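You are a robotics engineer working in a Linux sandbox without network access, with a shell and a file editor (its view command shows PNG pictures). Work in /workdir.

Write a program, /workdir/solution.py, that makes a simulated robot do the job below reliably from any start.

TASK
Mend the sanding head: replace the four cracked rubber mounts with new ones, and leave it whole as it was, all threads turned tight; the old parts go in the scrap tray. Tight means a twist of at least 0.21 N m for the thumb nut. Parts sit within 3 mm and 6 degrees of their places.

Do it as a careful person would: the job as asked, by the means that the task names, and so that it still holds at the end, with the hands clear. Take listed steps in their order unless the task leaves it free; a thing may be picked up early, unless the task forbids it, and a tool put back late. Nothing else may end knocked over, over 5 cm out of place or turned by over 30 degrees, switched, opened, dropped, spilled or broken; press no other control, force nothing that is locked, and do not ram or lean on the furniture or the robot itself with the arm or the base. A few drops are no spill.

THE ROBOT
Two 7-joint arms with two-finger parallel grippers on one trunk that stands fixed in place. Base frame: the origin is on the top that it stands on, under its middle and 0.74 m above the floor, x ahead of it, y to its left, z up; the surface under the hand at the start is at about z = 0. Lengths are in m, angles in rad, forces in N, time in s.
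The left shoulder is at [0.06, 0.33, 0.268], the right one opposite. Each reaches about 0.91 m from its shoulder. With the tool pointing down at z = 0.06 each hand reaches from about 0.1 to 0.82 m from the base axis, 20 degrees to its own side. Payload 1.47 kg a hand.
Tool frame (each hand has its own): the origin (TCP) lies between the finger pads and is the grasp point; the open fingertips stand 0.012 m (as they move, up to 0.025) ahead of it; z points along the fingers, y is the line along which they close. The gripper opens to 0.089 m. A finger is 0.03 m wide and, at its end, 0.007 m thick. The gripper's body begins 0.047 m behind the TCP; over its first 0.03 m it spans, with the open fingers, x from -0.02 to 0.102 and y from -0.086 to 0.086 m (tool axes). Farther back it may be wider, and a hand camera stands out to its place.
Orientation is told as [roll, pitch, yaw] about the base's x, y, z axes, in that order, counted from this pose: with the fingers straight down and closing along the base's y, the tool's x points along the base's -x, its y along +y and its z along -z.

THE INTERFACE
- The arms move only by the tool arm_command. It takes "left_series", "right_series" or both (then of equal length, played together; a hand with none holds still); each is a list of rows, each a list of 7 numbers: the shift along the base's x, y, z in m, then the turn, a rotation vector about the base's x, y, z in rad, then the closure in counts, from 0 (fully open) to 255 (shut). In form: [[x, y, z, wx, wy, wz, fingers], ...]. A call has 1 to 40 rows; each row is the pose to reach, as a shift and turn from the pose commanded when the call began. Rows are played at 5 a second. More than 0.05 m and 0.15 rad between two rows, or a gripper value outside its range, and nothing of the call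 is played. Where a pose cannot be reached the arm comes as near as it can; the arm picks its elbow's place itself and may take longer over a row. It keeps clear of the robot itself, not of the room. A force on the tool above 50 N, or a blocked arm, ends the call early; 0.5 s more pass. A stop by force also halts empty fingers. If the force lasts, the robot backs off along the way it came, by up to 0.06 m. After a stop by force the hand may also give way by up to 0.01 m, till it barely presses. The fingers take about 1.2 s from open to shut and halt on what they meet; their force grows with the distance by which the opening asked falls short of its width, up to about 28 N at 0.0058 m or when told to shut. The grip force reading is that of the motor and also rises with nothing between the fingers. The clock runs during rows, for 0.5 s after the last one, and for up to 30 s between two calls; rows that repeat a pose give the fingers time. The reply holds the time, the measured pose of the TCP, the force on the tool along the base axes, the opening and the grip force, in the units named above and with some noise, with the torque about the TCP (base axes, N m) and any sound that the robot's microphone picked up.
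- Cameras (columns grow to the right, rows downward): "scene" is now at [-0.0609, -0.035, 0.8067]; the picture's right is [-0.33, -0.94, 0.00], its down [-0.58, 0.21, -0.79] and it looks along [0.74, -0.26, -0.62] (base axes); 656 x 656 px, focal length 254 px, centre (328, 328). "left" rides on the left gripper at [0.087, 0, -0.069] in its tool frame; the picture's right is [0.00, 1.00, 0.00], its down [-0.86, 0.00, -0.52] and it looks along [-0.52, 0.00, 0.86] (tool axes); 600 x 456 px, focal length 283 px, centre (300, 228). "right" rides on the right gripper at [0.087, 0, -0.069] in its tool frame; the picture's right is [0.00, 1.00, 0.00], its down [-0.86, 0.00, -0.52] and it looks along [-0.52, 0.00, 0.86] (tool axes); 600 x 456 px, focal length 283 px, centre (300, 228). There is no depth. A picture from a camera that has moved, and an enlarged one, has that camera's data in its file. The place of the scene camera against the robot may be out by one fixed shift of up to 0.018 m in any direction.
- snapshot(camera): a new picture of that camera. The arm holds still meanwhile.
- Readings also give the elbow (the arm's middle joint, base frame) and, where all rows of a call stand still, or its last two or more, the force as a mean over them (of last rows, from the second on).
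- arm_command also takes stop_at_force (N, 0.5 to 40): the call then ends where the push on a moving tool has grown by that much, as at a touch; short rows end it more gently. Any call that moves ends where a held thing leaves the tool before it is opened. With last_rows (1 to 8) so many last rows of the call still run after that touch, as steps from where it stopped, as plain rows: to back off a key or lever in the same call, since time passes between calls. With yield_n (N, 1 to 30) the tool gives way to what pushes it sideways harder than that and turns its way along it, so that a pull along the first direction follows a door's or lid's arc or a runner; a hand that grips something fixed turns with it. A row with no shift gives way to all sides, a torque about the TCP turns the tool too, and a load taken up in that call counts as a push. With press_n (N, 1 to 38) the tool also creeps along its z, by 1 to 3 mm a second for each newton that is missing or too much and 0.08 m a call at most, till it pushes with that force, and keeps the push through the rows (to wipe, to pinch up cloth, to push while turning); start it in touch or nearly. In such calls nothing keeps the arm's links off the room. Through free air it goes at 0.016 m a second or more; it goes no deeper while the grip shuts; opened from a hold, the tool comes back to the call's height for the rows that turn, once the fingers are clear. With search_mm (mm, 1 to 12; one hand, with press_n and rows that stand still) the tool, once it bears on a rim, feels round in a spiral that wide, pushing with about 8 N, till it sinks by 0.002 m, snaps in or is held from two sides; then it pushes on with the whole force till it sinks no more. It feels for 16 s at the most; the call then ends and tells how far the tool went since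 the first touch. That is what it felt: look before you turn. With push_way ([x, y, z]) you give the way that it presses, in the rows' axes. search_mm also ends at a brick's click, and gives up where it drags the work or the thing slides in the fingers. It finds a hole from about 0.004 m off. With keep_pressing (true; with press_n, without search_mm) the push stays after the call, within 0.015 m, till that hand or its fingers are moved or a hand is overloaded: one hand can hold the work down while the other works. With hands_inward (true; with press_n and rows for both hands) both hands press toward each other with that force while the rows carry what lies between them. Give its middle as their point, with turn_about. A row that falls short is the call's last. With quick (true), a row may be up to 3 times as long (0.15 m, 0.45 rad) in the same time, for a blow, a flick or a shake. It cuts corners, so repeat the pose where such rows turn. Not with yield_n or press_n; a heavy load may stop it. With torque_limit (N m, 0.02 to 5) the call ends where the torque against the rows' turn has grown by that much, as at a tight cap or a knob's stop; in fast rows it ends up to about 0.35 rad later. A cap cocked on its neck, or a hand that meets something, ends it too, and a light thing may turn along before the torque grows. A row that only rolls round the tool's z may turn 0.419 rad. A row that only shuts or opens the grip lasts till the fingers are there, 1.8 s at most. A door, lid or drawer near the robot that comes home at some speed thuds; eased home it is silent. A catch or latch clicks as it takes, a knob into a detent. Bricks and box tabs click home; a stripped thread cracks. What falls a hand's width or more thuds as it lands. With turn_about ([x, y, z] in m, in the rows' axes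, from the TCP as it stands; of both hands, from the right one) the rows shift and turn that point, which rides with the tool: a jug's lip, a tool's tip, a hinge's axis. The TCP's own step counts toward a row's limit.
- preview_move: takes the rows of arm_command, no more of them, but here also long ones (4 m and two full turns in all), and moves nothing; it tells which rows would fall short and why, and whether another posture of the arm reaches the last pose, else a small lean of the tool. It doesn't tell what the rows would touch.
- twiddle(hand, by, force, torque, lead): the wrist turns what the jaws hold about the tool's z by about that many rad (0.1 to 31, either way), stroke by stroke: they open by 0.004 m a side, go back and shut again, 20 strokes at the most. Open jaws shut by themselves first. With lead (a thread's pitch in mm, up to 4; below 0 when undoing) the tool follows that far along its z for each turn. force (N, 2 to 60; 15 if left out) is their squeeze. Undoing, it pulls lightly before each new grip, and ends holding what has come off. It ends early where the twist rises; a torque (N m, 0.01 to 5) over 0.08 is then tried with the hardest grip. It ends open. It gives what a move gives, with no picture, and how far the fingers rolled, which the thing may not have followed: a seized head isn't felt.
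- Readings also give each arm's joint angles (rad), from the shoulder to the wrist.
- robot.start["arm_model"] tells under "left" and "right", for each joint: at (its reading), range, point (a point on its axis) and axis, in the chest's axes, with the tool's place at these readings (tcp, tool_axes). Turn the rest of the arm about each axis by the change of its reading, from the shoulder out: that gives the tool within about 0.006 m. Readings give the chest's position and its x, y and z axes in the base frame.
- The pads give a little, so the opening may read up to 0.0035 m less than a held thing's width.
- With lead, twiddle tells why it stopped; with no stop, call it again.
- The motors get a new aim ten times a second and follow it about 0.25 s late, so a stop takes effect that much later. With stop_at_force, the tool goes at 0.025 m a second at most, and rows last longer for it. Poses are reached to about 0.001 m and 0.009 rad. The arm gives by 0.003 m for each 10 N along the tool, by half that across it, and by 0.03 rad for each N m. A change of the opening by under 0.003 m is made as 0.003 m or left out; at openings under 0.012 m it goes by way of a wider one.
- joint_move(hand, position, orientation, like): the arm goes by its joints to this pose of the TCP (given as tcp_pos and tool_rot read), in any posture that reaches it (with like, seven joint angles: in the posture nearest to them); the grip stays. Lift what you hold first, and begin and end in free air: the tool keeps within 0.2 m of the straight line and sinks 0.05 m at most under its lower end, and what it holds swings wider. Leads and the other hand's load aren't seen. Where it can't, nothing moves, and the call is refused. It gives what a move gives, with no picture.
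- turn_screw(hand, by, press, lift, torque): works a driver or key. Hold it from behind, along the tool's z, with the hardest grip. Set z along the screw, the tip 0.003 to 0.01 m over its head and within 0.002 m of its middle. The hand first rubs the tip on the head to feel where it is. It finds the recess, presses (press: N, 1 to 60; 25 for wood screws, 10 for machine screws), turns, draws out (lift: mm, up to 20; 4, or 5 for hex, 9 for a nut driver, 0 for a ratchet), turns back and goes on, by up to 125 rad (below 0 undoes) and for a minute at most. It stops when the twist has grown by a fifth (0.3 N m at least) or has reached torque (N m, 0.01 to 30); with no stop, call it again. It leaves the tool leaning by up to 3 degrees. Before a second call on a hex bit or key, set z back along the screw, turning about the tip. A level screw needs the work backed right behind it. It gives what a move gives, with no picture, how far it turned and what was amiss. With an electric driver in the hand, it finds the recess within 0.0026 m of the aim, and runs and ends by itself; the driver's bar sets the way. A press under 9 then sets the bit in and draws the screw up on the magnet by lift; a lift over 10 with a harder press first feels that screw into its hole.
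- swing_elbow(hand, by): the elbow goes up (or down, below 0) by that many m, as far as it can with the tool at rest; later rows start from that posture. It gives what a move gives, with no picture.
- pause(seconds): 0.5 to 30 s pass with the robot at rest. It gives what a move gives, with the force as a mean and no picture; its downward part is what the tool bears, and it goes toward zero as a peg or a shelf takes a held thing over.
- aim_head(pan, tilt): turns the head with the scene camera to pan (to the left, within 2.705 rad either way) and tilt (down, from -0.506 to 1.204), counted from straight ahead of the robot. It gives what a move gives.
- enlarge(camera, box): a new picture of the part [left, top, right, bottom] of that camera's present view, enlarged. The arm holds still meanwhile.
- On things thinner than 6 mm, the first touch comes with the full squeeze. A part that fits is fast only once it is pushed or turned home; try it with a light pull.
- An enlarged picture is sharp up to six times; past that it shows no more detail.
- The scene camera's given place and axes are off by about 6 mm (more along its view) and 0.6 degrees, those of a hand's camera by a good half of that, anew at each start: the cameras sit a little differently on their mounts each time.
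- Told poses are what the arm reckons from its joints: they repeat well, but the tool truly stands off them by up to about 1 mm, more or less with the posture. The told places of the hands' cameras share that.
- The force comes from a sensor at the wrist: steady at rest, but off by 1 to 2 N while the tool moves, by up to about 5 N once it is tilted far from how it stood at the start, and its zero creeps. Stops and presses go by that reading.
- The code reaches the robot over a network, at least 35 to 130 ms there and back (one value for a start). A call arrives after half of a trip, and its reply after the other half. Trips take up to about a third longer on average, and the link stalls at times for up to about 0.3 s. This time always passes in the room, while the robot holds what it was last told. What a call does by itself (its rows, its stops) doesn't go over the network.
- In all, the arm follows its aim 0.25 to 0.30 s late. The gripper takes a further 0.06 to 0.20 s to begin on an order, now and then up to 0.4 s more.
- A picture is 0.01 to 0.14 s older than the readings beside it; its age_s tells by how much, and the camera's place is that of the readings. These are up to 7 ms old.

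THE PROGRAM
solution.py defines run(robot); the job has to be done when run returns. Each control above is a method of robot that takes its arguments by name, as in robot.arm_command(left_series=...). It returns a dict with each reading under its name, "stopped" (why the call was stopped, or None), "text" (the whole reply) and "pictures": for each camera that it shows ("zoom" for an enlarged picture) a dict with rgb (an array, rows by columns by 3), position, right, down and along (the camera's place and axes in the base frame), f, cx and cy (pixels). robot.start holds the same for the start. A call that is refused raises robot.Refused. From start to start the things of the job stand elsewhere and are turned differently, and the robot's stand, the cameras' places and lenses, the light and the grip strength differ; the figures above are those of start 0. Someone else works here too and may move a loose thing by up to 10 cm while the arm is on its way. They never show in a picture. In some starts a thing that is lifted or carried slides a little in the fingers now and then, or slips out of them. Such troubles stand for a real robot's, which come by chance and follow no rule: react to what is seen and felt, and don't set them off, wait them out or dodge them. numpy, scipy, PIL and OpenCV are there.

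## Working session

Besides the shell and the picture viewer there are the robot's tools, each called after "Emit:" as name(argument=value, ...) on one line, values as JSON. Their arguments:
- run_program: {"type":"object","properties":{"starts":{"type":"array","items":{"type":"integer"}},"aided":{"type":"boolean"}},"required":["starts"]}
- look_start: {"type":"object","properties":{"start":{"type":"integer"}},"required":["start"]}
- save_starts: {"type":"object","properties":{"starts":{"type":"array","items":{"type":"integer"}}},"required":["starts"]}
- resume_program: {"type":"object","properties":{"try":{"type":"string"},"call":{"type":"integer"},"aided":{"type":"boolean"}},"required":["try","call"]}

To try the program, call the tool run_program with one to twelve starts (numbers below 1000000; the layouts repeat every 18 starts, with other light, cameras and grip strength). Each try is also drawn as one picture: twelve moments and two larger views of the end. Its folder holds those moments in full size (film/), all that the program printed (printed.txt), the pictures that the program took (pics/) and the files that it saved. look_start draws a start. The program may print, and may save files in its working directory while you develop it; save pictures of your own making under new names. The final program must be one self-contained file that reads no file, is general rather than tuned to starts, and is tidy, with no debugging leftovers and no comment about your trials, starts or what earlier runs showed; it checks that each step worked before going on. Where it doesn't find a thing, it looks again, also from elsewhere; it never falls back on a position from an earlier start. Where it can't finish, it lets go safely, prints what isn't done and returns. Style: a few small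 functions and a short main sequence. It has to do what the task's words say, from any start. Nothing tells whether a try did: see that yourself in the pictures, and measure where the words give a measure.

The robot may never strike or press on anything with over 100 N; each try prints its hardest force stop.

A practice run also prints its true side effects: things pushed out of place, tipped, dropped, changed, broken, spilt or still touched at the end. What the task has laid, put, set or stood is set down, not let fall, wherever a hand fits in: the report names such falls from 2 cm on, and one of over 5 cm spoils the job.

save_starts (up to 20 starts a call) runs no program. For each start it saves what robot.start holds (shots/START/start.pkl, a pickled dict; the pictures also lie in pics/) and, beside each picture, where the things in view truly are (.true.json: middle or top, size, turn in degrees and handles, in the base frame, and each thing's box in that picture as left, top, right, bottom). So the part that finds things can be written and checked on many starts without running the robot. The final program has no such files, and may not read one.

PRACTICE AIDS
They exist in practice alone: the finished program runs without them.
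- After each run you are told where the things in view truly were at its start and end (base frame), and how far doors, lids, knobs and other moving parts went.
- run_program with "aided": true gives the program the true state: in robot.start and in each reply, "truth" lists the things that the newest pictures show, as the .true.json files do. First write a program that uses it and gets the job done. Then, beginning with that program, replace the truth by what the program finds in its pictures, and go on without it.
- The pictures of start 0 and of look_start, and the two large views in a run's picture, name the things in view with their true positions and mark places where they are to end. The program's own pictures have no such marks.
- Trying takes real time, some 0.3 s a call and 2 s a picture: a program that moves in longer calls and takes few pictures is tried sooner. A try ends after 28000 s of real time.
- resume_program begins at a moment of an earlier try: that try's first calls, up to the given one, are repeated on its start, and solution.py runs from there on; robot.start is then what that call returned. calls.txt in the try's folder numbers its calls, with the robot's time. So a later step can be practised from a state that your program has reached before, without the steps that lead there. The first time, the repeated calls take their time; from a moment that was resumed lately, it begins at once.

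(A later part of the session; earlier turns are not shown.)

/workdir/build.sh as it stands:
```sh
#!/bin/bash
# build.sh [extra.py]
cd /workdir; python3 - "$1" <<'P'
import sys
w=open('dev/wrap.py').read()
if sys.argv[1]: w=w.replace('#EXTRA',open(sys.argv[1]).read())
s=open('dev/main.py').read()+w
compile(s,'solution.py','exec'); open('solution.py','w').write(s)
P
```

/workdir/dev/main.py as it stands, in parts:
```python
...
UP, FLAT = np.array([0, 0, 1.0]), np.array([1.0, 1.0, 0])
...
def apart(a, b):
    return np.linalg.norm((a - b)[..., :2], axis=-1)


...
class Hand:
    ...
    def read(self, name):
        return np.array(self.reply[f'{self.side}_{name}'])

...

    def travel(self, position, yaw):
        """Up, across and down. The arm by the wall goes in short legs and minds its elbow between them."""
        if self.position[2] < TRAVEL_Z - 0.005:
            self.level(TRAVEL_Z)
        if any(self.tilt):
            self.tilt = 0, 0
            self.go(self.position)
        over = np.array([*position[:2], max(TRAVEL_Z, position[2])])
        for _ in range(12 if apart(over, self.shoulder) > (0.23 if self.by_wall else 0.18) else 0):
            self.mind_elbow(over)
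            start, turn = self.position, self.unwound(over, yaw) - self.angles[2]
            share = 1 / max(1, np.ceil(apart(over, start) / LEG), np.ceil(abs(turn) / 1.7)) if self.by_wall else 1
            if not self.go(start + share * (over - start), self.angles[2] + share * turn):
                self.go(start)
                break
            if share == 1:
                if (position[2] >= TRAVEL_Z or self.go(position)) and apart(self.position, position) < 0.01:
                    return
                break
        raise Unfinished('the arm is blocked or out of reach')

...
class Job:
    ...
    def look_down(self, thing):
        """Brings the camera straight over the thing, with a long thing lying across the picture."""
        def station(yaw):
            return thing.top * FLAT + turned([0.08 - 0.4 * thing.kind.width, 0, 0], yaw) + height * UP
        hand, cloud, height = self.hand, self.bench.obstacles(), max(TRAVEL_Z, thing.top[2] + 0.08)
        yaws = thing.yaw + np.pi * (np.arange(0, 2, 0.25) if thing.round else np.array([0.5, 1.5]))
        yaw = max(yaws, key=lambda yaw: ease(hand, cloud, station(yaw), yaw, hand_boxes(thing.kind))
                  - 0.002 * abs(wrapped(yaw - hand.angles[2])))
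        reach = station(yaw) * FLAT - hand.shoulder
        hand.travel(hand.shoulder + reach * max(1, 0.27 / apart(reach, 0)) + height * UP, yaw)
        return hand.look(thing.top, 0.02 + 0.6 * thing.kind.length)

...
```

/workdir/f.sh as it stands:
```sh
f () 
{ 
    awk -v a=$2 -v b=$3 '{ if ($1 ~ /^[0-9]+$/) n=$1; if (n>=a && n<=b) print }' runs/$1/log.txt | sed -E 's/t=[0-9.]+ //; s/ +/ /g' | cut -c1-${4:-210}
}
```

```bash
cd /workdir; cp dev/main.py solution.py; python3 ev.py 047 70 | cut -c1-150; grep -c "heard: snap" runs/047*/log.txt; grep "^park" runs/047*/log.txt | grep washer
```

```text
== 047_start0 END calls 346 real 855 t=1050.4 searches 0 homes 3 err mean 1.1
    90 STAGED washer let go over the spindle
    91 RAISE Lost the washer is not in the fingers in pick
    127 STAGED moved plate 0.051
    137 spot plate score 0.92 share 1.00 err [-0.9 -1.7] yaw -0.4 tilt 0 moved 52.1
    157 STAGED moved washer 0.049
    161 NOSPOT washer score 0.00 share 0.00 err [ 37.6 -30.7] yaw -0.0 tilt 0 moved 0.0
    161 RAISE Lost the washer is not where it was left in pick
    162 SEARCH washer
    172 FOUND washer [ 0.2704 -0.0646  0.006 ] err [ 0.4 -0.6] yaw -0.0 tilt 0
    204 STAGED moved nut 0.066
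    208 NOSPOT nut score 0.00 share 0.00 no truth moved 0.0
    208 RAISE Lost the nut is not where it was left in pick
    209 SEARCH nut
    218 FOUND nut [ 0.3345 -0.1695  0.012 ] err [ 0.5 -0.5] yaw 0.0 tilt 0
    225 SEARCH nut
    233 FOUND nut [ 0.3807 -0.1251  0.012 ] err [ 0.7 -1.1] yaw -0.0 tilt 0
    264 STAGED half-threaded
    271 NOTHOME nut dz 5.7
    271 RAISE Lost the nut does not sit in its place in insert
    272 SEARCH nut
    280 FOUND nut [ 0.505  -0.4139  0.132 ] err [-1.   0.1] yaw -0.0 tilt 0
    344 RAISE Unfinished the nut does not come off in pick
    344 PRINT Stopped: the nut does not come off. Not done: put together, check and withdraw
== 047_start1 END calls 499 real 1031 t=1192.4 searches 0 homes 5 err mean 0.6
    119 STAGED washer let go over the spindle
    120 RAISE Lost the washer is not in the fingers in pick
    159 STAGED moved plate 0.086
    163 NOSPOT plate score 0.31 share 0.00 err [-86.5   6.8] yaw -0.1 tilt 0 moved 0.0
    163 RAISE Lost the plate is not where it was left in pick
    164 SEARCH plate
    173 FOUND plate [0.6547 0.3575 0.01  ] err [-0.3  0.5] yaw -0.3 tilt 0
    184 spot plate score 0.85 share 0.53 err [0.8 0.4] yaw -0.2 tilt 0 moved 1.1
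    208 STAGED moved washer 0.06
    213 NOSPOT washer score 0.38 share 0.15 err [ 57.9 -14.1] yaw -0.0 tilt 0 moved 0.0
    213 RAISE Lost the washer is not where it was left in pick
    214 SEARCH washer
    222 FOUND washer [0.5476 0.2724 0.006 ] err [-0.4  0.4] yaw -0.0 tilt 0
    255 STAGED moved nut 0.053
    260 NOSPOT nut score 0.00 share 0.00 no truth moved 0.0
    260 RAISE Lost the nut is not where it was left in pick
    261 SEARCH nut
    270 FOUND nut [0.5059 0.2088 0.012 ] err [-0.1 -0.2] yaw -0.0 tilt 0
    315 STAGED half-threaded
    326 NOTHOME nut dz 3.4
    326 RAISE Lost the nut does not sit in its place in insert
    327 SEARCH nut
    336 FOUND nut [0.4845 0.434  0.132 ] err [ 0.5 -1. ] yaw 0.0 tilt 0
    422 STAGED moved pad 0.097
    436 NOSPOT pad score 0.95 share 1.00 err [-0.1  0.4] yaw -0.4 tilt 0 moved 98.3
    436 RAISE Lost the pad is not where it was left in pick
    437 SEARCH pad
    445 FOUND pad [0.3567 0.1458 0.034 ] err [-0.3 -0.2] yaw -0.5 tilt 0
    465 STAGED grip pad
    477 release pad dz -4.4
== 047_start4 END calls 436 real 951 t=1160.0 searches 0 homes 5 err mean 0.6
    38 spot block score 0.84 share 0.45 err [ 1.  -0.7] yaw -0.0 tilt 0 moved 16.6
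    93 STAGED washer let go over the spindle
    94 RAISE Lost the washer is not in the fingers in pick
    130 STAGED moved plate 0.064
    134 NOSPOT plate score 0.35 share 0.01 err [57.  25.7] yaw -0.1 tilt 0 moved 0.0
    134 RAISE Lost the plate is not where it was left in pick
    135 SEARCH plate
    143 FOUND plate [ 0.6831 -0.4147  0.01  ] err [-0.9 -0.7] yaw -0.5 tilt 0
    177 STAGED moved washer 0.086
    181 NOSPOT washer score 0.00 share 0.00 no truth moved 0.0
    181 RAISE Lost the washer is not where it was left in pick
    182 SEARCH washer
    190 FOUND washer [ 0.4915 -0.2445  0.006 ] err [ 0.5 -0.5] yaw -0.0 tilt 0
    222 STAGED moved nut 0.089
    226 NOSPOT nut score 0.00 share 0.00 no truth moved 0.0
    226 RAISE Lost the nut is not where it was left in pick
    227 SEARCH nut
    235 FOUND nut [ 0.3438 -0.1592  0.012 ] err [-0.2 -0.2] yaw 0.0 tilt 0
    278 STAGED half-threaded
    285 NOTHOME nut dz 3.4
    285 RAISE Lost the nut does not sit in its place in insert
    286 SEARCH nut
    294 FOUND nut [ 0.5055 -0.4139  0.132 ] err [-0.5  0.1] yaw 0.0 tilt 0
    374 STAGED moved pad 0.085
    378 NOSPOT pad score 0.35 share 0.00 err [  2.2 -85. ] yaw -0.1 tilt 0 moved 0.0
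    378 RAISE Lost the pad is not where it was left in pick
    379 SEARCH pad
    387 FOUND pad [ 0.4062 -0.5201  0.034 ] err [ 0.2 -0.1] yaw -0.2 tilt 0
    405 STAGED grip pad
    415 release pad dz -4.2
== 047_start8 END calls 358 real 850 t=1008.7 searches 0 homes 4 err mean 0.8
    90 STAGED washer let go over the spindle
    91 RAISE Lost the washer is not in the fingers in pick
    127 STAGED moved plate 0.075
    137 spot plate score 0.82 share 0.93 err [0.5 0.5] yaw -0.1 tilt 0 moved 76.0
    157 STAGED moved washer 0.051
    161 NOSPOT washer score 0.00 share 0.00 err [-25.6  45.2] yaw -0.0 tilt 0 moved 0.0
    161 RAISE Lost the washer is not where it was left in pick
    162 SEARCH washer
    170 FOUND washer [ 0.3358 -0.5123  0.006 ] err [-0.2  0.7] yaw -0.0 tilt 0
    202 STAGED moved nut 0.045
    206 NOSPOT nut score 0.13 share 0.00 err [ 19.8 -40.7] yaw -0.0 tilt 0 moved 0.0
    206 RAISE Lost the nut is not where it was left in pick
    207 SEARCH nut
    215 FOUND nut [ 0.2617 -0.0765  0.012 ] err [-0.3  0.5] yaw -0.0 tilt 0
    258 STAGED half-threaded
    265 NOTHOME nut dz 3.0
    265 RAISE Lost the nut does not sit in its place in insert
    266 SEARCH nut
    274 FOUND nut [ 0.5413 -0.4482  0.132 ] err [0.3 0.8] yaw 0.0 tilt 0
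    354 STAGED moved pad 0.095
    356 [pick pad] w=0.0 right hand out of reach, approached as far as the arm can: row 12 (row 12: the arm would meet the other arm; s
    356 RAISE Unfinished the arm is blocked or out of reach in spot
    356 PRINT Stopped: the arm is blocked or out of reach. Not done: put together, check and withdraw
== 047_start14 END calls 471 real 946 t=1087.9 searches 1 homes 5 err mean 1.3
    56 spot block score 0.88 share 0.85 err [-1.7  0.5] yaw 0.5 tilt 0 moved 14.2
    125 STAGED washer let go over the spindle
    126 RAISE Lost the washer is not in the fingers in pick
    163 STAGED moved plate 0.052
    173 spot plate score 0.83 share 0.94 err [-0.3 -0.7] yaw 0.0 tilt 0 moved 52.3
    197 STAGED moved washer 0.051
    201 NOSPOT washer score 0.00 share 0.00 err [32.6 39.1] yaw -0.0 tilt 0 moved 0.0
    201 RAISE Lost the washer is not where it was left in pick
    202 SEARCH washer
    210 FOUND washer [0.5281 0.3138 0.006 ] err [-0.9  0.8] yaw -0.0 tilt 0
    232 [pick washer] w=0.0177 heard: thud
    232 RAISE Lost the washer is not in the fingers in pick
    233 SEARCH washer
    242 FOUND washer [0.5291 0.3181 0.006 ] err [-0.9  1.1] yaw -0.0 tilt 0
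    267 release washer dz -3.3
    274 STAGED moved nut 0.054
    279 NOSPOT nut score 0.00 share 0.00 err [53.  -5.1] yaw 0.0 tilt 0 moved 0.0
    279 RAISE Lost the nut is not where it was left in pick
    280 SEARCH nut
    288 FOUND nut [0.5685 0.2728 0.012 ] err [-1.5  0.8] yaw 0.0 tilt 0
    326 STAGED half-threaded
    335 NOTHOME nut dz 3.9
    335 RAISE Lost the nut does not sit in its place in insert
    336 SEARCH nut
    344 FOUND nut [0.4837 0.4343 0.132 ] err [-0.3 -0.7] yaw -0.0 tilt 0
    419 STAGED moved pad 0.05
    430 spot pad score 0.95 share 1.00 err [-1.   0.5] yaw 0.1 tilt 0 moved 49.7
    434 STAGED grip pad
    447 release pad dz -5.3
== 047_start15 END calls 401 real 742 t=932.0 searches 0 homes 5 err mean 0.7
    118 STAGED washer let go over the spindle
    119 RAISE Lost the washer is not in the fingers in pick
    158 STAGED moved plate 0.068
    168 spot plate score 0.89 share 0.90 err [0.1 0.2] yaw -0.3 tilt 0 moved 68.7
    190 STAGED moved washer 0.046
    195 NOSPOT washer score 0.00 share 0.00 err [ 30.3 -32.5] yaw -0.0 tilt 0 moved 0.0
    195 RAISE Lost the washer is not where it was left in pick
    196 SEARCH washer
    204 FOUND washer [0.5596 0.3464 0.006 ] err [-0.4  0.4] yaw -0.0 tilt 0
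    239 STAGED moved nut 0.049
    243 NOSPOT nut score 0.00 share 0.00 no truth moved 0.0
    243 RAISE Lost the nut is not where it was left in pick
    244 SEARCH nut
    252 FOUND nut [0.6233 0.369  0.012 ] err [0.3 1. ] yaw -0.0 tilt 0
    328 STAGED moved pad 0.096
    337 NOSPOT pad score 0.00 share 0.00 err [-74.9 -60.1] yaw 0.1 tilt 0 moved 0.0
    337 RAISE Lost the pad is not where it was left in pick
    338 SEARCH pad
    346 spot pad score 0.80 share 0.56 err [-0.1  0.8] yaw 0.1 tilt 0 moved 5.7
    346 FOUND pad [0.2729 0.0398 0.034 ] err [-0.1  0.8] yaw 0.1 tilt 0
    364 STAGED grip pad
    377 release pad dz -4.6
runs/047_start0/log.txt:0
runs/047_start1/log.txt:1
runs/047_start14/log.txt:1
runs/047_start15/log.txt:1
runs/047_start4/log.txt:1
runs/047_start8/log.txt:0
runs/047_start0/log.txt:park washer [-0.415  0.08 ] 270 r 0.34
runs/047_start1/log.txt:park washer [-0.07 -0.16] 153 r 0.49
runs/047_start14/log.txt:park washer [-0.055 -0.115] 90 r 0.47
runs/047_start15/log.txt:park washer [-0.01  -0.115] 90 r 0.50
runs/047_start4/log.txt:park washer [-0.13  0.11] 270 r 0.44
runs/047_start8/log.txt:park washer [-0.1  -0.19] 180 r 0.33
```

```bash
cd /workdir; cmp solution.py dev/main.py && echo "solution.py is the plain file"; source f.sh; f 047_start0 280 312 330 | sed -E 's/ q=\[[^]]*\]//; s/r=\[[^]]*\] //' | grep -v "pause\|enlarge" | cut -c1-260; echo; f 047_start0 50 66 400 | sed -E 's/ q=\[[^]]*\]//; s/r=\[[^]]*\] //' | cut -c1-260; echo; f 047_start8 353 358 500; grep -m1 -A3 left_tcp_pos runs/047_start8/pics/000_scene.json; grep "^park" runs/047_start8/log.txt
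```

```text
solution.py is the plain file
spot nut score 0.76 share 1.00 err [-1. 0.1] yaw -0.0 tilt 0 moved 1.0
FOUND nut [ 0.505 -0.4139 0.132 ] err [-1. 0.1] yaw -0.0 tilt 0
 281 arm_com p=[ 0.5054 -0.3439 0.2119] F=[-0.2 -0.7 -1. ] w=0.0888 
 282 arm_com p=[ 0.5054 -0.3439 0.2118] F=[-0.4 -0.7 -0.9] w=0.0 
 283 arm_com p=[ 0.5049 -0.4148 0.1896] F=[-0.1 -0.6 -1. ] w=0.0 
 284 arm_com p=[ 0.5055 -0.4147 0.1629] F=[-0.9 -0.7 -0.3] w=0.0 {'stop_at_force': 4} ["stopped in row 11 (right hand): the force on the tool changed by as much as was asked; the commanded pose now lies on the row's line, as far along as the tool got"]
 285 arm_com p=[ 0.5055 -0.4147 0.1629] F=[-0.4 -0.5 -0.1] w=0.0 {'stop_at_force': 4} ["stopped in row 3 (right hand): the force on the tool changed by as much as was asked; the commanded pose now lies on the row's line, as far along as the tool got"]
 286 arm_com p=[ 0.5049 -0.4144 0.1893] F=[-0.1 -0.1 -0.8] w=0.0 
 287 arm_com p=[ 0.4566 -0.3647 0.2176] F=[-0.1 -0.6 -1.2] w=0.0 
spot nut score 0.80 share 1.00 err [-0.8 -0.8] yaw -0.0 tilt 0 moved 1.0
pick nut
 290 arm_com p=[ 0.4565 -0.3651 0.2179] F=[-0.1 -0.5 -1.1] w=0.0 
spot nut score 0.89 share 1.00 err [-0.8 -0.8] yaw -0.0 tilt 0 moved 0.0
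 293 arm_com p=[ 0.5051 -0.4153 0.1901] F=[-0.3 -0.7 -1. ] w=0.0 
 294 arm_com p=[ 0.5051 -0.4151 0.1902] F=[-0.4 -0.8 -1. ] w=0.0416 
 295 arm_com p=[ 0.5049 -0.4151 0.173 ] F=[-0.4 -0.6 -0.8] w=0.0416 {'stop_at_force': 10} 
 296 arm_com p=[ 0.5048 -0.415 0.1527] F=[-0.1 -0.6 -0.8] w=0.0416 {'stop_at_force': 6} 
 297 arm_com p=[ 0.5051 -0.4145 0.1525] F=[-0.1 -0.7 -0.8] w=0.0416 
 298 twiddle p=[ 0.5048 -0.4157 0.155 ] F=[-0.1 -0.6 -1.3] w=0.0421 {'by': -25, 'lead': -1.25} ['fingers rolled: -11.711', 'strokes: 10', 'stopped: it turns too hard, or the strokes slip, at about 0.45 N m']
 T thumb nut [0.506, -0.414, 0.133] y55.0 t0
 299 arm_com p=[ 0.5048 -0.4157 0.155 ] F=[ 0. -0.6 -1.3] w=0.0421 
 300 arm_com p=[ 0.5048 -0.4157 0.155 ] F=[ 0. -0.6 -1.2] w=0.0281 
 301 arm_com p=[ 0.5048 -0.4157 0.155 ] F=[ 0. -0.6 -1.3] w=0.0281 {'stop_at_force': 4} ["stopped in row 2 (right hand): the force on the tool changed by as much as was asked; the commanded pose now lies on the row's line, as far along as the tool got"]
 302 arm_com p=[ 0.5048 -0.4157 0.155 ] F=[ 0. -0.6 -1.3] w=0.0281 {'stop_at_force': 4} ["stopped in row 2 (right hand): the force on the tool changed by as much as was asked; the commanded pose now lies on the row's line, as far along as the tool got"]
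 303 arm_com p=[ 0.5047 -0.4157 0.155 ] F=[ 0.2 -0.7 -1.2] w=0.0281 
 304 arm_com p=[ 0.5047 -0.4157 0.155 ] F=[-0.2 -0.6 -1.2] w=0.0421 
 305 arm_com p=[ 0.5049 -0.4154 0.1548] F=[-0.3 -0.7 -1.1] w=0.0421 
 306 twiddle p=[ 0.505 -0.4146 0.1563] F=[-0.3 -0.8 -0.8] w=0.0421 {'by': -25, 'lead': -1.25} ['fingers rolled: -7.418', 'strokes: 9', 'stopped: it turns too hard, or the strokes slip, at about 0.46 N m']
 T thumb nut [0.506, -0.414, 0.133] y54.0 t0
 307 arm_com p=[ 0.505 -0.4146 0.1563] F=[-0.4 -0.9 -0.7] w=0.0421 
 308 arm_com p=[ 0.5048 -0.4145 0.1562] F=[-0.2 -0.5 -1. ] w=0.0281 
 309 arm_com p=[ 0.5048 -0.4145 0.1562] F=[-0.2 -0.7 -1.1] w=0.0281 {'stop_at_force': 4} ["stopped in row 2 (right hand): the force on the tool changed by as much as was asked; the commanded pose now lies on the row's line, as far along as the tool got"]
 310 arm_com p=[ 0.5048 -0.4145 0.1562] F=[-0.2 -0.7 -1.1] w=0.0281 {'stop_at_force': 4} ["stopped in row 2 (right hand): the force on the tool changed by as much as was asked; the commanded pose now lies on the row's line, as far along as the tool got"]
 311 arm_com p=[ 0.5048 -0.4145 0.1562] F=[-0.2 -0.6 -1.1] w=0.0281 
 312 arm_com p=[ 0.505 -0.4146 0.1562] F=[-0.3 -0.9 -1.2] w=0.0421 

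 50 arm_com p=[ 0.5058 -0.4148 0.1901] F=[0. 0. 0.5] w=0.0845 
 51 arm_com p=[ 0.5056 -0.4143 0.1898] F=[-0.2 0. 0.4] w=0.0424 
 52 arm_com p=[ 0.5051 -0.415 0.1669] F=[-0.4 -0.3 0.3] w=0.0424 {'stop_at_force': 10} 
 53 arm_com p=[ 0.5056 -0.4148 0.1466] F=[ 0. -0.1 0.4] w=0.0424 {'stop_at_force': 6} 
 54 arm_com p=[ 0.5054 -0.415 0.1462] F=[-0.3 -0.2 0.2] w=0.0424 
 55 twiddle p=[ 0.5053 -0.4148 0.1488] F=[-0.5 0.2 -0.3] w=0.0421 {'by': -25, 'lead': -1.25} ['fingers rolled: -16.773', 'strokes: 7']
 T keys ['stopped', 'text', 'time', 'left_tcp_pos', 'left_tool_rot', 'left_ft_force', 'left_mean force', 'left_ft_torque', 'left_width', 'left_grip_force', 'left_joint angles', 'left_elbow', 'right_tcp_pos', 'right_tool_rot', 'right_ft_force', 'right_mean forc
 56 arm_com p=[ 0.5053 -0.4147 0.1488] F=[-0.6 0. -0.2] w=0.0421 
 57 arm_com p=[ 0.5054 -0.4147 0.1488] F=[-0.6 0.2 -0.1] w=0.0281 
 58 arm_com p=[ 0.5054 -0.4146 0.1488] F=[-0.5 0.1 -0.2] w=0.0281 {'stop_at_force': 4} ["stopped in row 2 (right hand): the force on the tool changed by as much as was asked; the commanded pose now lies on the row's line, as far along as the tool got"]
 59 arm_com p=[ 0.5053 -0.4147 0.1488] F=[-0.7 0.2 -0.4] w=0.0281 {'stop_at_force': 4} ["stopped in row 2 (right hand): the force on the tool changed by as much as was asked; the commanded pose now lies on the row's line, as far along as the tool got"]
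 60 arm_com p=[ 0.5053 -0.4148 0.1488] F=[-0.9 0.5 -0.1] w=0.0281 
 61 arm_com p=[ 0.5053 -0.4148 0.1488] F=[-0.8 0.2 -0.5] w=0.0421 
 62 arm_com p=[ 0.5053 -0.4151 0.1489] F=[-0.7 -0.1 -0.3] w=0.0421 
 63 arm_com p=[ 0.5054 -0.4151 0.1486] F=[-0.7 -0.1 -0.3] w=0.0421 
 64 twiddle p=[ 0.5048 -0.4145 0.1522] F=[-0.7 -0.4 -0.4] w=0.0421 {'by': -25, 'lead': -1.25} ['fingers rolled: -16.755', 'strokes: 6']
 65 arm_com p=[ 0.5049 -0.4145 0.1522] F=[-0.8 -0.4 -0.5] w=0.0421 
 66 arm_com p=[ 0.505 -0.4145 0.1522] F=[-0.7 -0.1 -0.2] w=0.0281 

 353 arm_com p=[ 0.5256 -0.4341 0.1563] r=[0.003 0. 2.361] F=[-0.9 0.6 0.5] w=0.0 q=[-0.09 0.11 -0.13 2.13 0.01 0.91 0.55] {'stop_at_force': 4} ["stopped in row 14 (right hand): the force on the tool changed by as much as was asked; the commanded pose now lies on the row's line, as far along as the tool got"]
 354 arm_com p=[ 0.5259 -0.4341 0.1563] r=[0.003 0. 2.361] F=[-1. 0.7 0.3] w=0.0 q=[-0.09 0.11 -0.13 2.13 0.01 0.91 0.55] {'stop_at_force': 4} ["stopped in row 2 (right hand): the force on the tool changed by as much as was asked; the commanded pose now lies on the row's line, as far along as the tool got"]
home nut dz -0.7
STAGED moved pad 0.095
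pick pad
 355 arm_com p=[ 0.526 -0.4337 0.1893] r=[-0.005 0. 2.361] F=[-0.9 0.5 -0.4] w=0.0 q=[-0.09 0.06 -0.13 2.08 0.02 1. 0.55] 
 356 arm_com p=[ 0.3539 -0.0989 0.1903] r=[-0.004 0.002 2.353] F=[-0.6 0.6 -0.1] w=0.0 q=[ 0.27 -0.3 0.38 2.44 0.13 0.98 1.35] ['right hand out of reach, approached as far as the arm can: row 12 (row 12: the arm would meet the other arm; short by 0.024 m and 0.0 rad)']
RAISE Unfinished the arm is blocked or out of reach in spot
PRINT Stopped: the arm is blocked or out of reach. Not done: put together, check and withdraw
 357 arm_com p=[ 0.3541 -0.0988 0.2298] r=[0.002 0. 2.353] F=[-0.8 0.1 -0.2] w=0.0 q=[ 0.27 -0.34 0.36 2.36 0.13 1.11 1.34] 
 358 snapshot
END calls 358 real 850
park plate [ 0.185 -0.1  ] 270 r 0.63
park pad [-0.31   0.035] 270 r 0.31
park washer [-0.1  -0.19] 180 r 0.33
park nut [-0.46   0.065] 270 r 0.32
```

```bash
cd /workdir; python3 - <<'E'
s=open('dev/main.py').read()
def rep(old,new):
    global s
    assert s.count(old)==1,old
    s=s.replace(old,new)
rep("    def travel(self, position, yaw):\n","    def travel(self, position, yaw, within=0.01):\n")
rep("apart(self.position, position) < 0.01:\n","apart(self.position, position) < within:\n")
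rep("        hand.travel(hand.shoulder + reach * max(1, 0.27 / apart(reach, 0)) + height * UP, yaw)\n",
    "        hand.travel(hand.shoulder + reach * max(1, 0.27 / apart(reach, 0)) + height * UP, yaw, within=0.06)\n")
open('dev/main.py','w').write(s)
E
awk 'length>120' dev/main.py; ./build.sh
```

```text
(no output)
```

Emit:
run_program(starts=[2000,2001,2002,2003,2004,2005,2006,2007,2008,2009,2010,2011], aided=true)

```text
start 2000: the program ran to its end; ended at 865 s after 403 calls; force stops 0; side effects: none; picture: runs/048_start2000/film.png
truly, at the start (base frame, m): new rubber mount middle [0.54, 0.275, 0.028], turned 61.0 degrees; new rubber mount middle [0.501, 0.297, 0.028], turned 61.0 degrees; new rubber mount middle [0.462, 0.319, 0.028], turned 61.0 degrees; new rubber mount middle [0.422, 0.341, 0.028], turned 61.0 degrees; pad plate middle [0.484, 0.435, 0.109], turned 45.0 degrees; sanding pad middle [0.484, 0.435, 0.124], turned 45.0 degrees; cracked rubber mount middle [0.453, 0.378, 0.092], turned 45.0 degrees; cracked rubber mount middle [0.428, 0.404, 0.092], turned 45.0 degrees; cracked rubber mount middle [0.515, 0.492, 0.092], turned 45.0 degrees; scrap tray top [0.588, 0.56, 0.004], turned -82.0 degrees; leaflet middle [0.287, 0.706, 0.133], turned 38.0 degrees
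truly, at the end (base frame, m): new rubber mount middle [0.453, 0.379, 0.092], turned -105.0 degrees; new rubber mount middle [0.516, 0.491, 0.092], turned 45.0 degrees; new rubber mount middle [0.428, 0.404, 0.092], turned -120.0 degrees; new rubber mount middle [0.541, 0.466, 0.092], turned 150.0 degrees; pad plate middle [0.733, 0.439, 0.005], turned 44.0 degrees; thick washer middle [0.58, 0.325, 0.003], turned 45.0 degrees; thumb nut middle [0.505, 0.654, 0.006], turned 1.0 degrees; sanding pad middle [0.357, 0.145, 0.017], turned -45.0 degrees; cracked rubber mount middle [0.615, 0.584, 0.022], turned -150.0 degrees; cracked rubber mount middle [0.555, 0.576, 0.022], turned 180.0 degrees; cracked rubber mount middle [0.62, 0.544, 0.022], turned -16.0 degrees; cracked rubber mount middle [0.561, 0.536, 0.022], turned 154.0 degrees; scrap tray top [0.588, 0.56, 0.004], turned -82.0 degrees; spares block middle [0.472, 0.291, 0.008], turned 61.0 degrees; scrap tray middle [0.588, 0.56, 0.015], turned -82.0 degrees
Stopped: the elbow cannot be kept clear of the wall. Not done: put together, check and withdraw

start 2001: the program ran to its end; ended at 1210 s after 536 calls; force stops 0; side effects: none; picture: runs/048_start2001/film.png
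truly, at the start (base frame, m): new rubber mount middle [0.46, 0.228, 0.028], turned 34.0 degrees; new rubber mount middle [0.435, 0.265, 0.028], turned 34.0 degrees; new rubber mount middle [0.41, 0.303, 0.028], turned 34.0 degrees; new rubber mount middle [0.384, 0.34, 0.028], turned 34.0 degrees; pad plate middle [0.484, 0.435, 0.109], turned 45.0 degrees; sanding pad middle [0.484, 0.435, 0.124], turned 45.0 degrees; cracked rubber mount middle [0.453, 0.378, 0.092], turned 45.0 degrees; cracked rubber mount middle [0.428, 0.404, 0.092], turned 45.0 degrees; cracked rubber mount middle [0.541, 0.466, 0.092], turned 45.0 degrees; scrap tray top [0.6, 0.567, 0.004], turned 54.0 degrees; spares block middle [0.406, 0.273, 0.008], turned 34.0 degrees; leaflet middle [0.301, 0.653, 0.133], turned 38.0 degrees
truly, at the end (base frame, m): new rubber mount middle [0.453, 0.378, 0.092], turned -120.0 degrees; new rubber mount middle [0.541, 0.466, 0.092], turned 121.0 degrees; pad plate middle [0.484, 0.435, 0.109], turned 46.0 degrees; sanding pad middle [0.484, 0.435, 0.124], turned 45.0 degrees; cracked rubber mount middle [0.564, 0.568, 0.022], turned -15.0 degrees; cracked rubber mount middle [0.612, 0.534, 0.022], turned -119.0 degrees; cracked rubber mount middle [0.587, 0.601, 0.022], turned -15.0 degrees; cracked rubber mount middle [0.635, 0.565, 0.022], turned -165.0 degrees; scrap tray top [0.6, 0.567, 0.004], turned 54.0 degrees; scrap tray middle [0.6, 0.567, 0.015], turned 54.0 degrees; walnut panel middle [0.753, 0.626, 0.047], turned 45.0 degrees; walnut panel middle [0.718, 0.661, 0.047], turned 45.0 degrees; cross bar middle [0.805, 0.588, 0.015], turned 45.0 degrees; cross bar middle [0.841, 0.552, 0.015], turned 45.0 degrees; walnut panel middle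 [0.682, 0.697, 0.047], turned 45.0 degrees; panel rack middle [0.7, 0.679, 0.012], turned 45.0 degrees

start 2002: the program ran to its end; ended at 1058 s after 447 calls; force stops 0; side effects: none; picture: runs/048_start2002/film.png
truly, at the start (base frame, m): new rubber mount middle [0.274, -0.42, 0.028], turned -47.0 degrees; new rubber mount middle [0.307, -0.389, 0.028], turned -47.0 degrees; new rubber mount middle [0.339, -0.359, 0.028], turned -47.0 degrees; new rubber mount middle [0.372, -0.328, 0.028], turned -47.0 degrees; pad plate middle [0.506, -0.414, 0.109], turned -45.0 degrees; sanding pad middle [0.506, -0.414, 0.124], turned -45.0 degrees; cracked rubber mount middle [0.449, -0.383, 0.092], turned -45.0 degrees; cracked rubber mount middle [0.474, -0.357, 0.092], turned -45.0 degrees; cracked rubber mount middle [0.537, -0.47, 0.092], turned -45.0 degrees; scrap tray top [0.61, -0.56, 0.004], turned -40.0 degrees; spares block middle [0.309, -0.359, 0.008], turned -47.0 degrees
truly, at the end (base frame, m): new rubber mount middle [0.537, -0.47, 0.092], turned -43.0 degrees; new rubber mount middle [0.449, -0.382, 0.092], turned -45.0 degrees; new rubber mount middle [0.562, -0.445, 0.092], turned -46.0 degrees; new rubber mount middle [0.474, -0.357, 0.092], turned -121.0 degrees; pad plate middle [0.506, -0.414, 0.109], turned -45.0 degrees; sanding pad middle [0.506, -0.414, 0.124], turned -45.0 degrees; cracked rubber mount middle [0.605, -0.595, 0.022], turned 161.0 degrees; cracked rubber mount middle [0.644, -0.549, 0.022], turned -165.0 degrees; cracked rubber mount middle [0.575, -0.57, 0.022], turned 180.0 degrees; cracked rubber mount middle [0.614, -0.523, 0.022], turned 45.0 degrees; scrap tray top [0.61, -0.56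, 0.004], turned -40.0 degrees; scrap tray middle [0.61, -0.56, 0.015], turned -40.0 degrees; walnut panel middle [0.696, -0.682, 0.047], turned -45.0 degrees; walnut panel middle [0.732, -0.647, 0.047], turned -45.0 degrees; cross bar middle [0.659, -0.734, 0.015], turned -45.0 degrees; cross bar middle [0.622, -0.771, 0.015], turned -45.0 degrees
truly, parts that move: light switch rocker turns from -7 (shut) to 7 (open) degrees: 7 at the start, 7 to 7 on the way, 7 at the end

start 2003: the program ran to its end; ended at 1065 s after 437 calls; force stops 0; side effects: none; picture: runs/048_start2003/film.png
truly, at the start (base frame, m): new rubber mount middle [0.351, -0.393, 0.028], turned -40.0 degrees; new rubber mount middle [0.38, -0.359, 0.028], turned -40.0 degrees; new rubber mount middle [0.409, -0.325, 0.028], turned -40.0 degrees; new rubber mount middle [0.438, -0.291, 0.028], turned -40.0 degrees; pad plate middle [0.506, -0.414, 0.109], turned -45.0 degrees; sanding pad middle [0.506, -0.414, 0.124], turned -45.0 degrees; cracked rubber mount middle [0.449, -0.383, 0.092], turned -45.0 degrees; cracked rubber mount middle [0.474, -0.357, 0.092], turned -45.0 degrees; scrap tray top [0.617, -0.55, 0.004], turned -52.0 degrees; leaflet middle [0.705, -0.258, 0.133], turned -47.0 degrees; spares block middle [0.379, -0.329, 0.008], turned -40.0 degrees
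truly, at the end (base frame, m): new rubber mount middle [0.449, -0.383, 0.092], turned -44.0 degrees; new rubber mount middle [0.475, -0.357, 0.092], turned 166.0 degrees; new rubber mount middle [0.562, -0.445, 0.092], turned -135.0 degrees; new rubber mount middle [0.537, -0.47, 0.092], turned 46.0 degrees; pad plate middle [0.506, -0.414, 0.109], turned -45.0 degrees; sanding pad middle [0.506, -0.414, 0.124], turned -45.0 degrees; cracked rubber mount middle [0.607, -0.583, 0.022], turned 135.0 degrees; cracked rubber mount middle [0.653, -0.547, 0.022], turned -164.0 degrees; cracked rubber mount middle [0.581, -0.553, 0.022], turned 135.0 degrees; cracked rubber mount middle [0.629, -0.516, 0.022], turned 60.0 degrees; scrap tray top [0.617, -0.55, 0.004], turned -52.0 degrees; scrap tray middle [0.617, -0.55, 0.015], turned -52.0 degrees; walnut panel middle [0.696, -0.682, 0.047], turned -45.0 degrees; walnut panel middle [0.732, -0.647, 0.047], turned -45.0 degrees; cross bar middle [0.659, -0.734, 0.015], turned -45.0 degrees; cross bar middle [0.622, -0.771, 0.015], turned -45.0 degrees

start 2004: the program ran to its end; ended at 1128 s after 530 calls; force stops 0; side effects: none; picture: runs/048_start2004/film.png
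truly, at the start (base frame, m): new rubber mount middle [0.495, 0.246, 0.028], turned 46.0 degrees; new rubber mount middle [0.463, 0.277, 0.028], turned 46.0 degrees; new rubber mount middle [0.43, 0.308, 0.028], turned 46.0 degrees; new rubber mount middle [0.398, 0.339, 0.028], turned 46.0 degrees; pad plate middle [0.484, 0.435, 0.109], turned 45.0 degrees; sanding pad middle [0.484, 0.435, 0.124], turned 45.0 degrees; cracked rubber mount middle [0.453, 0.378, 0.092], turned 45.0 degrees; cracked rubber mount middle [0.428, 0.404, 0.092], turned 45.0 degrees; scrap tray top [0.634, 0.426, 0.004], turned -22.0 degrees; spares block middle [0.433, 0.278, 0.008], turned 46.0 degrees
truly, at the end (base frame, m): new rubber mount middle [0.541, 0.466, 0.092], turned -120.0 degrees; new rubber mount middle [0.453, 0.378, 0.092], turned 135.0 degrees; pad plate middle [0.485, 0.435, 0.109], turned 45.0 degrees; sanding pad middle [0.485, 0.435, 0.124], turned 45.0 degrees; cracked rubber mount middle [0.628, 0.462, 0.022], turned -30.0 degrees; cracked rubber mount middle [0.604, 0.405, 0.022], turned 60.0 degrees; cracked rubber mount middle [0.664, 0.447, 0.022], turned -15.0 degrees; cracked rubber mount middle [0.642, 0.391, 0.022], turned 75.0 degrees; scrap tray top [0.634, 0.426, 0.004], turned -22.0 degrees; scrap tray middle [0.634, 0.426, 0.015], turned -22.0 degrees; walnut panel middle [0.753, 0.626, 0.047], turned 45.0 degrees; walnut panel middle [0.718, 0.661, 0.047], turned 45.0 degrees; cross bar middle [0.805, 0.588, 0.015], turned 45.0 degrees; cross bar middle [0.841, 0.552, 0.015], turned 45.0 degrees; walnut panel middle [0.682, 0.697, 0.047], turned 45.0 degrees; panel rack middle [0.7, 0.679, 0.012], turned 45.0 degrees

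start 2005: the program ran to its end; ended at 22 s after 12 calls; force stops 0; side effects: none; picture: runs/048_start2005/film.png
truly, at the start (base frame, m): new rubber mount middle [0.492, 0.23, 0.028], turned 48.0 degrees; new rubber mount middle [0.458, 0.26, 0.028], turned 48.0 degrees; new rubber mount middle [0.425, 0.29, 0.028], turned 48.0 degrees; new rubber mount middle [0.391, 0.32, 0.028], turned 48.0 degrees; pad plate middle [0.484, 0.435, 0.109], turned 45.0 degrees; sanding pad middle [0.484, 0.435, 0.124], turned 45.0 degrees; cracked rubber mount middle [0.453, 0.378, 0.092], turned 45.0 degrees; cracked rubber mount middle [0.428, 0.404, 0.092], turned 45.0 degrees; scrap tray top [0.554, 0.579, 0.004], turned -98.0 degrees; spares block middle [0.428, 0.261, 0.008], turned 48.0 degrees; leaflet middle [0.273, 0.698, 0.133], turned 40.0 degrees
truly, at the end (base frame, m): new rubber mount middle [0.492, 0.23, 0.028], turned 48.0 degrees; new rubber mount middle [0.458, 0.26, 0.028], turned 48.0 degrees; new rubber mount middle [0.425, 0.29, 0.028], turned 48.0 degrees; new rubber mount middle [0.391, 0.32, 0.028], turned 48.0 degrees; pad plate middle [0.484, 0.435, 0.109], turned 45.0 degrees; sanding pad middle [0.484, 0.435, 0.124], turned 45.0 degrees; cracked rubber mount middle [0.453, 0.378, 0.092], turned 45.0 degrees; cracked rubber mount middle [0.428, 0.404, 0.092], turned 45.0 degrees; cracked rubber mount middle [0.541, 0.466, 0.092], turned 45.0 degrees; scrap tray top [0.554, 0.579, 0.004], turned -98.0 degrees; spares block middle [0.428, 0.261, 0.008], turned 48.0 degrees; scrap tray middle [0.554, 0.579, 0.015], turned -98.0 degrees; walnut panel middle [0.753, 0.626, 0.047], turned 45.0 degrees; cross bar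 middle [0.841, 0.552, 0.015], turned 45.0 degrees; walnut panel middle [0.718, 0.661, 0.047], turned 45.0 degrees; cross bar middle [0.805, 0.588, 0.015], turned 45.0 degrees
Stopped: the elbow cannot be kept clear of the wall. Not done: survey, take apart, scrap old mounts, fit new mounts, put together, check and withdraw

start 2006: the program ran to its end; ended at 994 s after 434 calls; force stops 0; side effects: none; picture: runs/048_start2006/film.png
truly, at the start (base frame, m): new rubber mount middle [0.378, -0.437, 0.028], turned -36.0 degrees; new rubber mount middle [0.404, -0.401, 0.028], turned -36.0 degrees; new rubber mount middle [0.431, -0.364, 0.028], turned -36.0 degrees; new rubber mount middle [0.457, -0.328, 0.028], turned -36.0 degrees; pad plate middle [0.541, -0.449, 0.109], turned -45.0 degrees; sanding pad middle [0.541, -0.449, 0.124], turned -45.0 degrees; cracked rubber mount middle [0.484, -0.418, 0.092], turned -45.0 degrees; scrap tray top [0.46, -0.563, 0.004], turned -124.0 degrees; spares block middle [0.401, -0.371, 0.008], turned -36.0 degrees; scrap tray middle [0.46, -0.563, 0.015], turned -124.0 degrees; leaflet middle [0.699, -0.292, 0.133], turned -48.0 degrees
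truly, at the end (base frame, m): new rubber mount middle [0.484, -0.418, 0.092], turned -45.0 degrees; new rubber mount middle [0.572, -0.505, 0.092], turned 60.0 degrees; pad plate middle [0.541, -0.449, 0.109], turned -45.0 degrees; sanding pad middle [0.541, -0.449, 0.124], turned -45.0 degrees; cracked rubber mount middle [0.424, -0.563, 0.022], turned -31.0 degrees; cracked rubber mount middle [0.473, -0.596, 0.022], turned -30.0 degrees; cracked rubber mount middle [0.446, -0.53, 0.022], turned -30.0 degrees; cracked rubber mount middle [0.496, -0.563, 0.022], turned -30.0 degrees; scrap tray top [0.46, -0.563, 0.004], turned -124.0 degrees; scrap tray middle [0.46, -0.563, 0.015], turned -124.0 degrees; walnut panel middle [0.732, -0.718, 0.047], turned -45.0 degrees; walnut panel middle [0.767, -0.682, 0.047], turned -45.0 degrees; cross bar middle [0.694, -0.769, 0.015], turned -45.0 degrees; cross bar middle [0.658, -0.806, 0.015], turned -45.0 degrees; walnut panel middle [0.803, -0.647, 0.047], turned -45.0 degrees; panel rack middle [0.785, -0.665, 0.012], turned -45.0 degrees

start 2007: the program ran to its end; ended at 1143 s after 520 calls; force stops 0; side effects: none; picture: runs/048_start2007/film.png
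truly, at the start (base frame, m): new rubber mount middle [0.494, 0.241, 0.028], turned 46.0 degrees; new rubber mount middle [0.462, 0.273, 0.028], turned 46.0 degrees; new rubber mount middle [0.429, 0.304, 0.028], turned 46.0 degrees; new rubber mount middle [0.397, 0.335, 0.028], turned 46.0 degrees; pad plate middle [0.484, 0.435, 0.109], turned 45.0 degrees; sanding pad middle [0.484, 0.435, 0.124], turned 45.0 degrees; cracked rubber mount middle [0.453, 0.378, 0.092], turned 45.0 degrees; cracked rubber mount middle [0.428, 0.404, 0.092], turned 45.0 degrees; cracked rubber mount middle [0.541, 0.466, 0.092], turned 45.0 degrees; cracked rubber mount middle [0.515, 0.492, 0.092], turned 45.0 degrees; scrap tray top [0.589, 0.58, 0.004], turned 54.0 degrees; leaflet middle [0.333, 0.609, 0.133], turned 42.0 degrees; leaflet middle [-0.006, 0.459, 0.811], turned 45.0 degrees
truly, at the end (base frame, m): new rubber mount middle [0.541, 0.466, 0.092], turned -120.0 degrees; new rubber mount middle [0.453, 0.379, 0.092], turned 135.0 degrees; pad plate middle [0.485, 0.435, 0.109], turned 45.0 degrees; sanding pad middle [0.485, 0.435, 0.124], turned 45.0 degrees; cracked rubber mount middle [0.553, 0.582, 0.022], turned -14.0 degrees; cracked rubber mount middle [0.602, 0.546, 0.022], turned 135.0 degrees; cracked rubber mount middle [0.575, 0.615, 0.022], turned 0.0 degrees; cracked rubber mount middle [0.625, 0.578, 0.022], turned 60.0 degrees; scrap tray top [0.589, 0.58, 0.004], turned 54.0 degrees; scrap tray middle [0.589, 0.58, 0.015], turned 54.0 degrees; walnut panel middle [0.753, 0.626, 0.047], turned 45.0 degrees; walnut panel middle [0.718, 0.661, 0.047], turned 45.0 degrees; cross bar middle [0.805, 0.588, 0.015], turned 45.0 degrees; cross bar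 middle [0.841, 0.552, 0.015], turned 45.0 degrees; walnut panel middle [0.682, 0.697, 0.047], turned 45.0 degrees; panel rack middle [0.7, 0.679, 0.012], turned 45.0 degrees

start 2008: the program ran to its end; ended at 1136 s after 520 calls; force stops 0; side effects: none; picture: runs/048_start2008/film.png
truly, at the start (base frame, m): new rubber mount middle [0.513, 0.248, 0.028], turned 56.0 degrees; new rubber mount middle [0.475, 0.273, 0.028], turned 56.0 degrees; new rubber mount middle [0.438, 0.298, 0.028], turned 56.0 degrees; new rubber mount middle [0.4, 0.323, 0.028], turned 56.0 degrees; pad plate middle [0.484, 0.435, 0.109], turned 45.0 degrees; sanding pad middle [0.484, 0.435, 0.124], turned 45.0 degrees; cracked rubber mount middle [0.515, 0.492, 0.092], turned 45.0 degrees; scrap tray top [0.65, 0.52, 0.004], turned 39.0 degrees; leaflet middle [0.314, 0.652, 0.133], turned 45.0 degrees; spares block middle [0.445, 0.269, 0.008], turned 56.0 degrees; leaflet middle [-0.006, 0.459, 0.811], turned 45.0 degrees
truly, at the end (base frame, m): new rubber mount middle [0.452, 0.378, 0.092], turned -105.0 degrees; new rubber mount middle [0.541, 0.466, 0.092], turned 135.0 degrees; pad plate middle [0.485, 0.435, 0.109], turned 45.0 degrees; sanding pad middle [0.485, 0.435, 0.124], turned 45.0 degrees; cracked rubber mount middle [0.616, 0.532, 0.022], turned 135.0 degrees; cracked rubber mount middle [0.654, 0.485, 0.022], turned 134.0 degrees; cracked rubber mount middle [0.647, 0.556, 0.022], turned 60.0 degrees; cracked rubber mount middle [0.683, 0.509, 0.022], turned -30.0 degrees; scrap tray top [0.65, 0.52, 0.004], turned 39.0 degrees; scrap tray middle [0.65, 0.52, 0.015], turned 39.0 degrees; walnut panel middle [0.753, 0.626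, 0.047], turned 45.0 degrees; walnut panel middle [0.718, 0.661, 0.047], turned 45.0 degrees; cross bar middle [0.805, 0.588, 0.015], turned 45.0 degrees; cross bar middle [0.841, 0.552, 0.015], turned 45.0 degrees; walnut panel middle [0.682, 0.697, 0.047], turned 45.0 degrees; panel rack middle [0.7, 0.679, 0.012], turned 45.0 degrees

start 2009: the program ran to its end; ended at 1078 s after 451 calls; force stops 0; side effects: none; picture: runs/048_start2009/film.png
truly, at the start (base frame, m): new rubber mount middle [0.353, -0.331, 0.028], turned -45.0 degrees; new rubber mount middle [0.385, -0.299, 0.028], turned -45.0 degrees; new rubber mount middle [0.416, -0.267, 0.028], turned -45.0 degrees; new rubber mount middle [0.448, -0.236, 0.028], turned -45.0 degrees; pad plate middle [0.506, -0.414, 0.109], turned -45.0 degrees; sanding pad middle [0.506, -0.414, 0.124], turned -45.0 degrees; cracked rubber mount middle [0.449, -0.383, 0.092], turned -45.0 degrees; cracked rubber mount middle [0.474, -0.357, 0.092], turned -45.0 degrees; cracked rubber mount middle [0.537, -0.47, 0.092], turned -45.0 degrees; scrap tray top [0.593, -0.554, 0.004], turned 147.0 degrees; scrap tray middle [0.593, -0.554, 0.015], turned 147.0 degrees; spares block middle [0.386, -0.269, 0.008], turned -45.0 degrees; leaflet middle [0.693, -0.246, 0.133], turned -46.0 degrees; walnut panel middle [0.696, -0.682, 0.047], turned -45.0 degrees; walnut panel middle [0.732, -0.647, 0.047], turned -45.0 degrees; walnut panel middle [0.767, -0.612, 0.047], turned -45.0 degrees
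truly, at the end (base frame, m): new rubber mount middle [0.449, -0.383, 0.092], turned -45.0 degrees; new rubber mount middle [0.475, -0.357, 0.092], turned 135.0 degrees; new rubber mount middle [0.562, -0.445, 0.092], turned -59.0 degrees; new rubber mount middle [0.536, -0.47, 0.092], turned -60.0 degrees; pad plate middle [0.506, -0.414, 0.109], turned -45.0 degrees; sanding pad middle [0.506, -0.414, 0.124], turned -45.0 degrees; cracked rubber mount middle [0.592, -0.519, 0.022], turned -51.0 degrees; cracked rubber mount middle [0.56, -0.568, 0.022], turned 60.0 degrees; cracked rubber mount middle [0.626, -0.541, 0.022], turned -45.0 degrees; cracked rubber mount middle [0.594, -0.59, 0.022], turned -23.0 degrees; scrap tray top [0.593, -0.554, 0.004], turned 147.0 degrees; scrap tray middle [0.593, -0.554, 0.015], turned 147.0 degrees; walnut panel middle [0.696, -0.682, 0.047], turned -45.0 degrees; walnut panel middle [0.732, -0.647, 0.047], turned -45.0 degrees; cross bar middle [0.659, -0.734, 0.015], turned -45.0 degrees; cross bar middle [0.622, -0.771, 0.015], turned -45.0 degrees

start 2010: the program ran to its end; ended at 1129 s after 530 calls; force stops 0; side effects: none; picture: runs/048_start2010/film.png
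truly, at the start (base frame, m): new rubber mount middle [0.477, 0.208, 0.028], turned 36.0 degrees; new rubber mount middle [0.45, 0.244, 0.028], turned 36.0 degrees; new rubber mount middle [0.424, 0.28, 0.028], turned 36.0 degrees; new rubber mount middle [0.397, 0.317, 0.028], turned 36.0 degrees; pad plate middle [0.484, 0.435, 0.109], turned 45.0 degrees; sanding pad middle [0.484, 0.435, 0.124], turned 45.0 degrees; cracked rubber mount middle [0.453, 0.378, 0.092], turned 45.0 degrees; cracked rubber mount middle [0.428, 0.404, 0.092], turned 45.0 degrees; scrap tray top [0.639, 0.505, 0.004], turned 32.0 degrees; spares block middle [0.421, 0.25, 0.008], turned 36.0 degrees
truly, at the end (base frame, m): new rubber mount middle [0.541, 0.466, 0.092], turned -75.0 degrees; new rubber mount middle [0.453, 0.378, 0.092], turned 120.0 degrees; pad plate middle [0.485, 0.435, 0.109], turned 45.0 degrees; sanding pad middle [0.485, 0.435, 0.124], turned 45.0 degrees; cracked rubber mount middle [0.672, 0.491, 0.022], turned -150.0 degrees; cracked rubber mount middle [0.639, 0.542, 0.022], turned -15.0 degrees; cracked rubber mount middle [0.638, 0.469, 0.022], turned 15.0 degrees; cracked rubber mount middle [0.606, 0.521, 0.022], turned 120.0 degrees; scrap tray top [0.639, 0.505, 0.004], turned 32.0 degrees; scrap tray middle [0.639, 0.505, 0.015], turned 32.0 degrees; walnut panel middle [0.753, 0.626, 0.047], turned 45.0 degrees; walnut panel middle [0.718, 0.661, 0.047], turned 45.0 degrees; cross bar middle [0.805, 0.588, 0.015], turned 45.0 degrees; cross bar middle [0.841, 0.552, 0.015], turned 45.0 degrees; walnut panel middle [0.682, 0.697, 0.047], turned 45.0 degrees; panel rack middle [0.7, 0.679, 0.012], turned 45.0 degrees

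start 2011: the program ran to its end; ended at 1056 s after 442 calls; force stops 0; side effects: none; picture: runs/048_start2011/film.png
truly, at the start (base frame, m): new rubber mount middle [0.331, -0.321, 0.028], turned -50.0 degrees; new rubber mount middle [0.366, -0.292, 0.028], turned -50.0 degrees; new rubber mount middle [0.4, -0.263, 0.028], turned -50.0 degrees; new rubber mount middle [0.434, -0.233, 0.028], turned -50.0 degrees; pad plate middle [0.47, -0.378, 0.109], turned -45.0 degrees; sanding pad middle [0.47, -0.378, 0.124], turned -45.0 degrees; scrap tray top [0.569, -0.496, 0.004], turned 114.0 degrees; leaflet middle [0.683, -0.211, 0.133], turned -56.0 degrees; spares block middle [0.37, -0.262, 0.008], turned -50.0 degrees; scrap tray middle [0.569, -0.496, 0.015], turned 114.0 degrees
truly, at the end (base frame, m): new rubber mount middle [0.502, -0.435, 0.092], turned 45.0 degrees; new rubber mount middle [0.527, -0.409, 0.092], turned -90.0 degrees; new rubber mount middle [0.414, -0.347, 0.092], turned 45.0 degrees; pad plate middle [0.47, -0.378, 0.109], turned -45.0 degrees; sanding pad middle [0.47, -0.378, 0.124], turned -45.0 degrees; cracked rubber mount middle [0.59, -0.465, 0.022], turned 15.0 degrees; cracked rubber mount middle [0.534, -0.49, 0.022], turned 150.0 degrees; cracked rubber mount middle [0.605, -0.502, 0.022], turned 180.0 degrees; cracked rubber mount middle [0.55, -0.526, 0.022], turned 105.0 degrees; scrap tray top [0.569, -0.496, 0.004], turned 114.0 degrees; scrap tray middle [0.569, -0.496, 0.015], turned 114.0 degrees; walnut panel middle [0.661, -0.647, 0.047], turned -45.0 degrees; walnut panel middle [0.696, -0.612, 0.047], turned -45.0 degrees; leaflet middle [0.683, -0.211, 0.133], turned -56.0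 degrees; cross bar middle [0.624, -0.699, 0.015], turned -45.0 degrees; cross bar middle [0.587, -0.735, 0.015], turned -45.0 degrees
```

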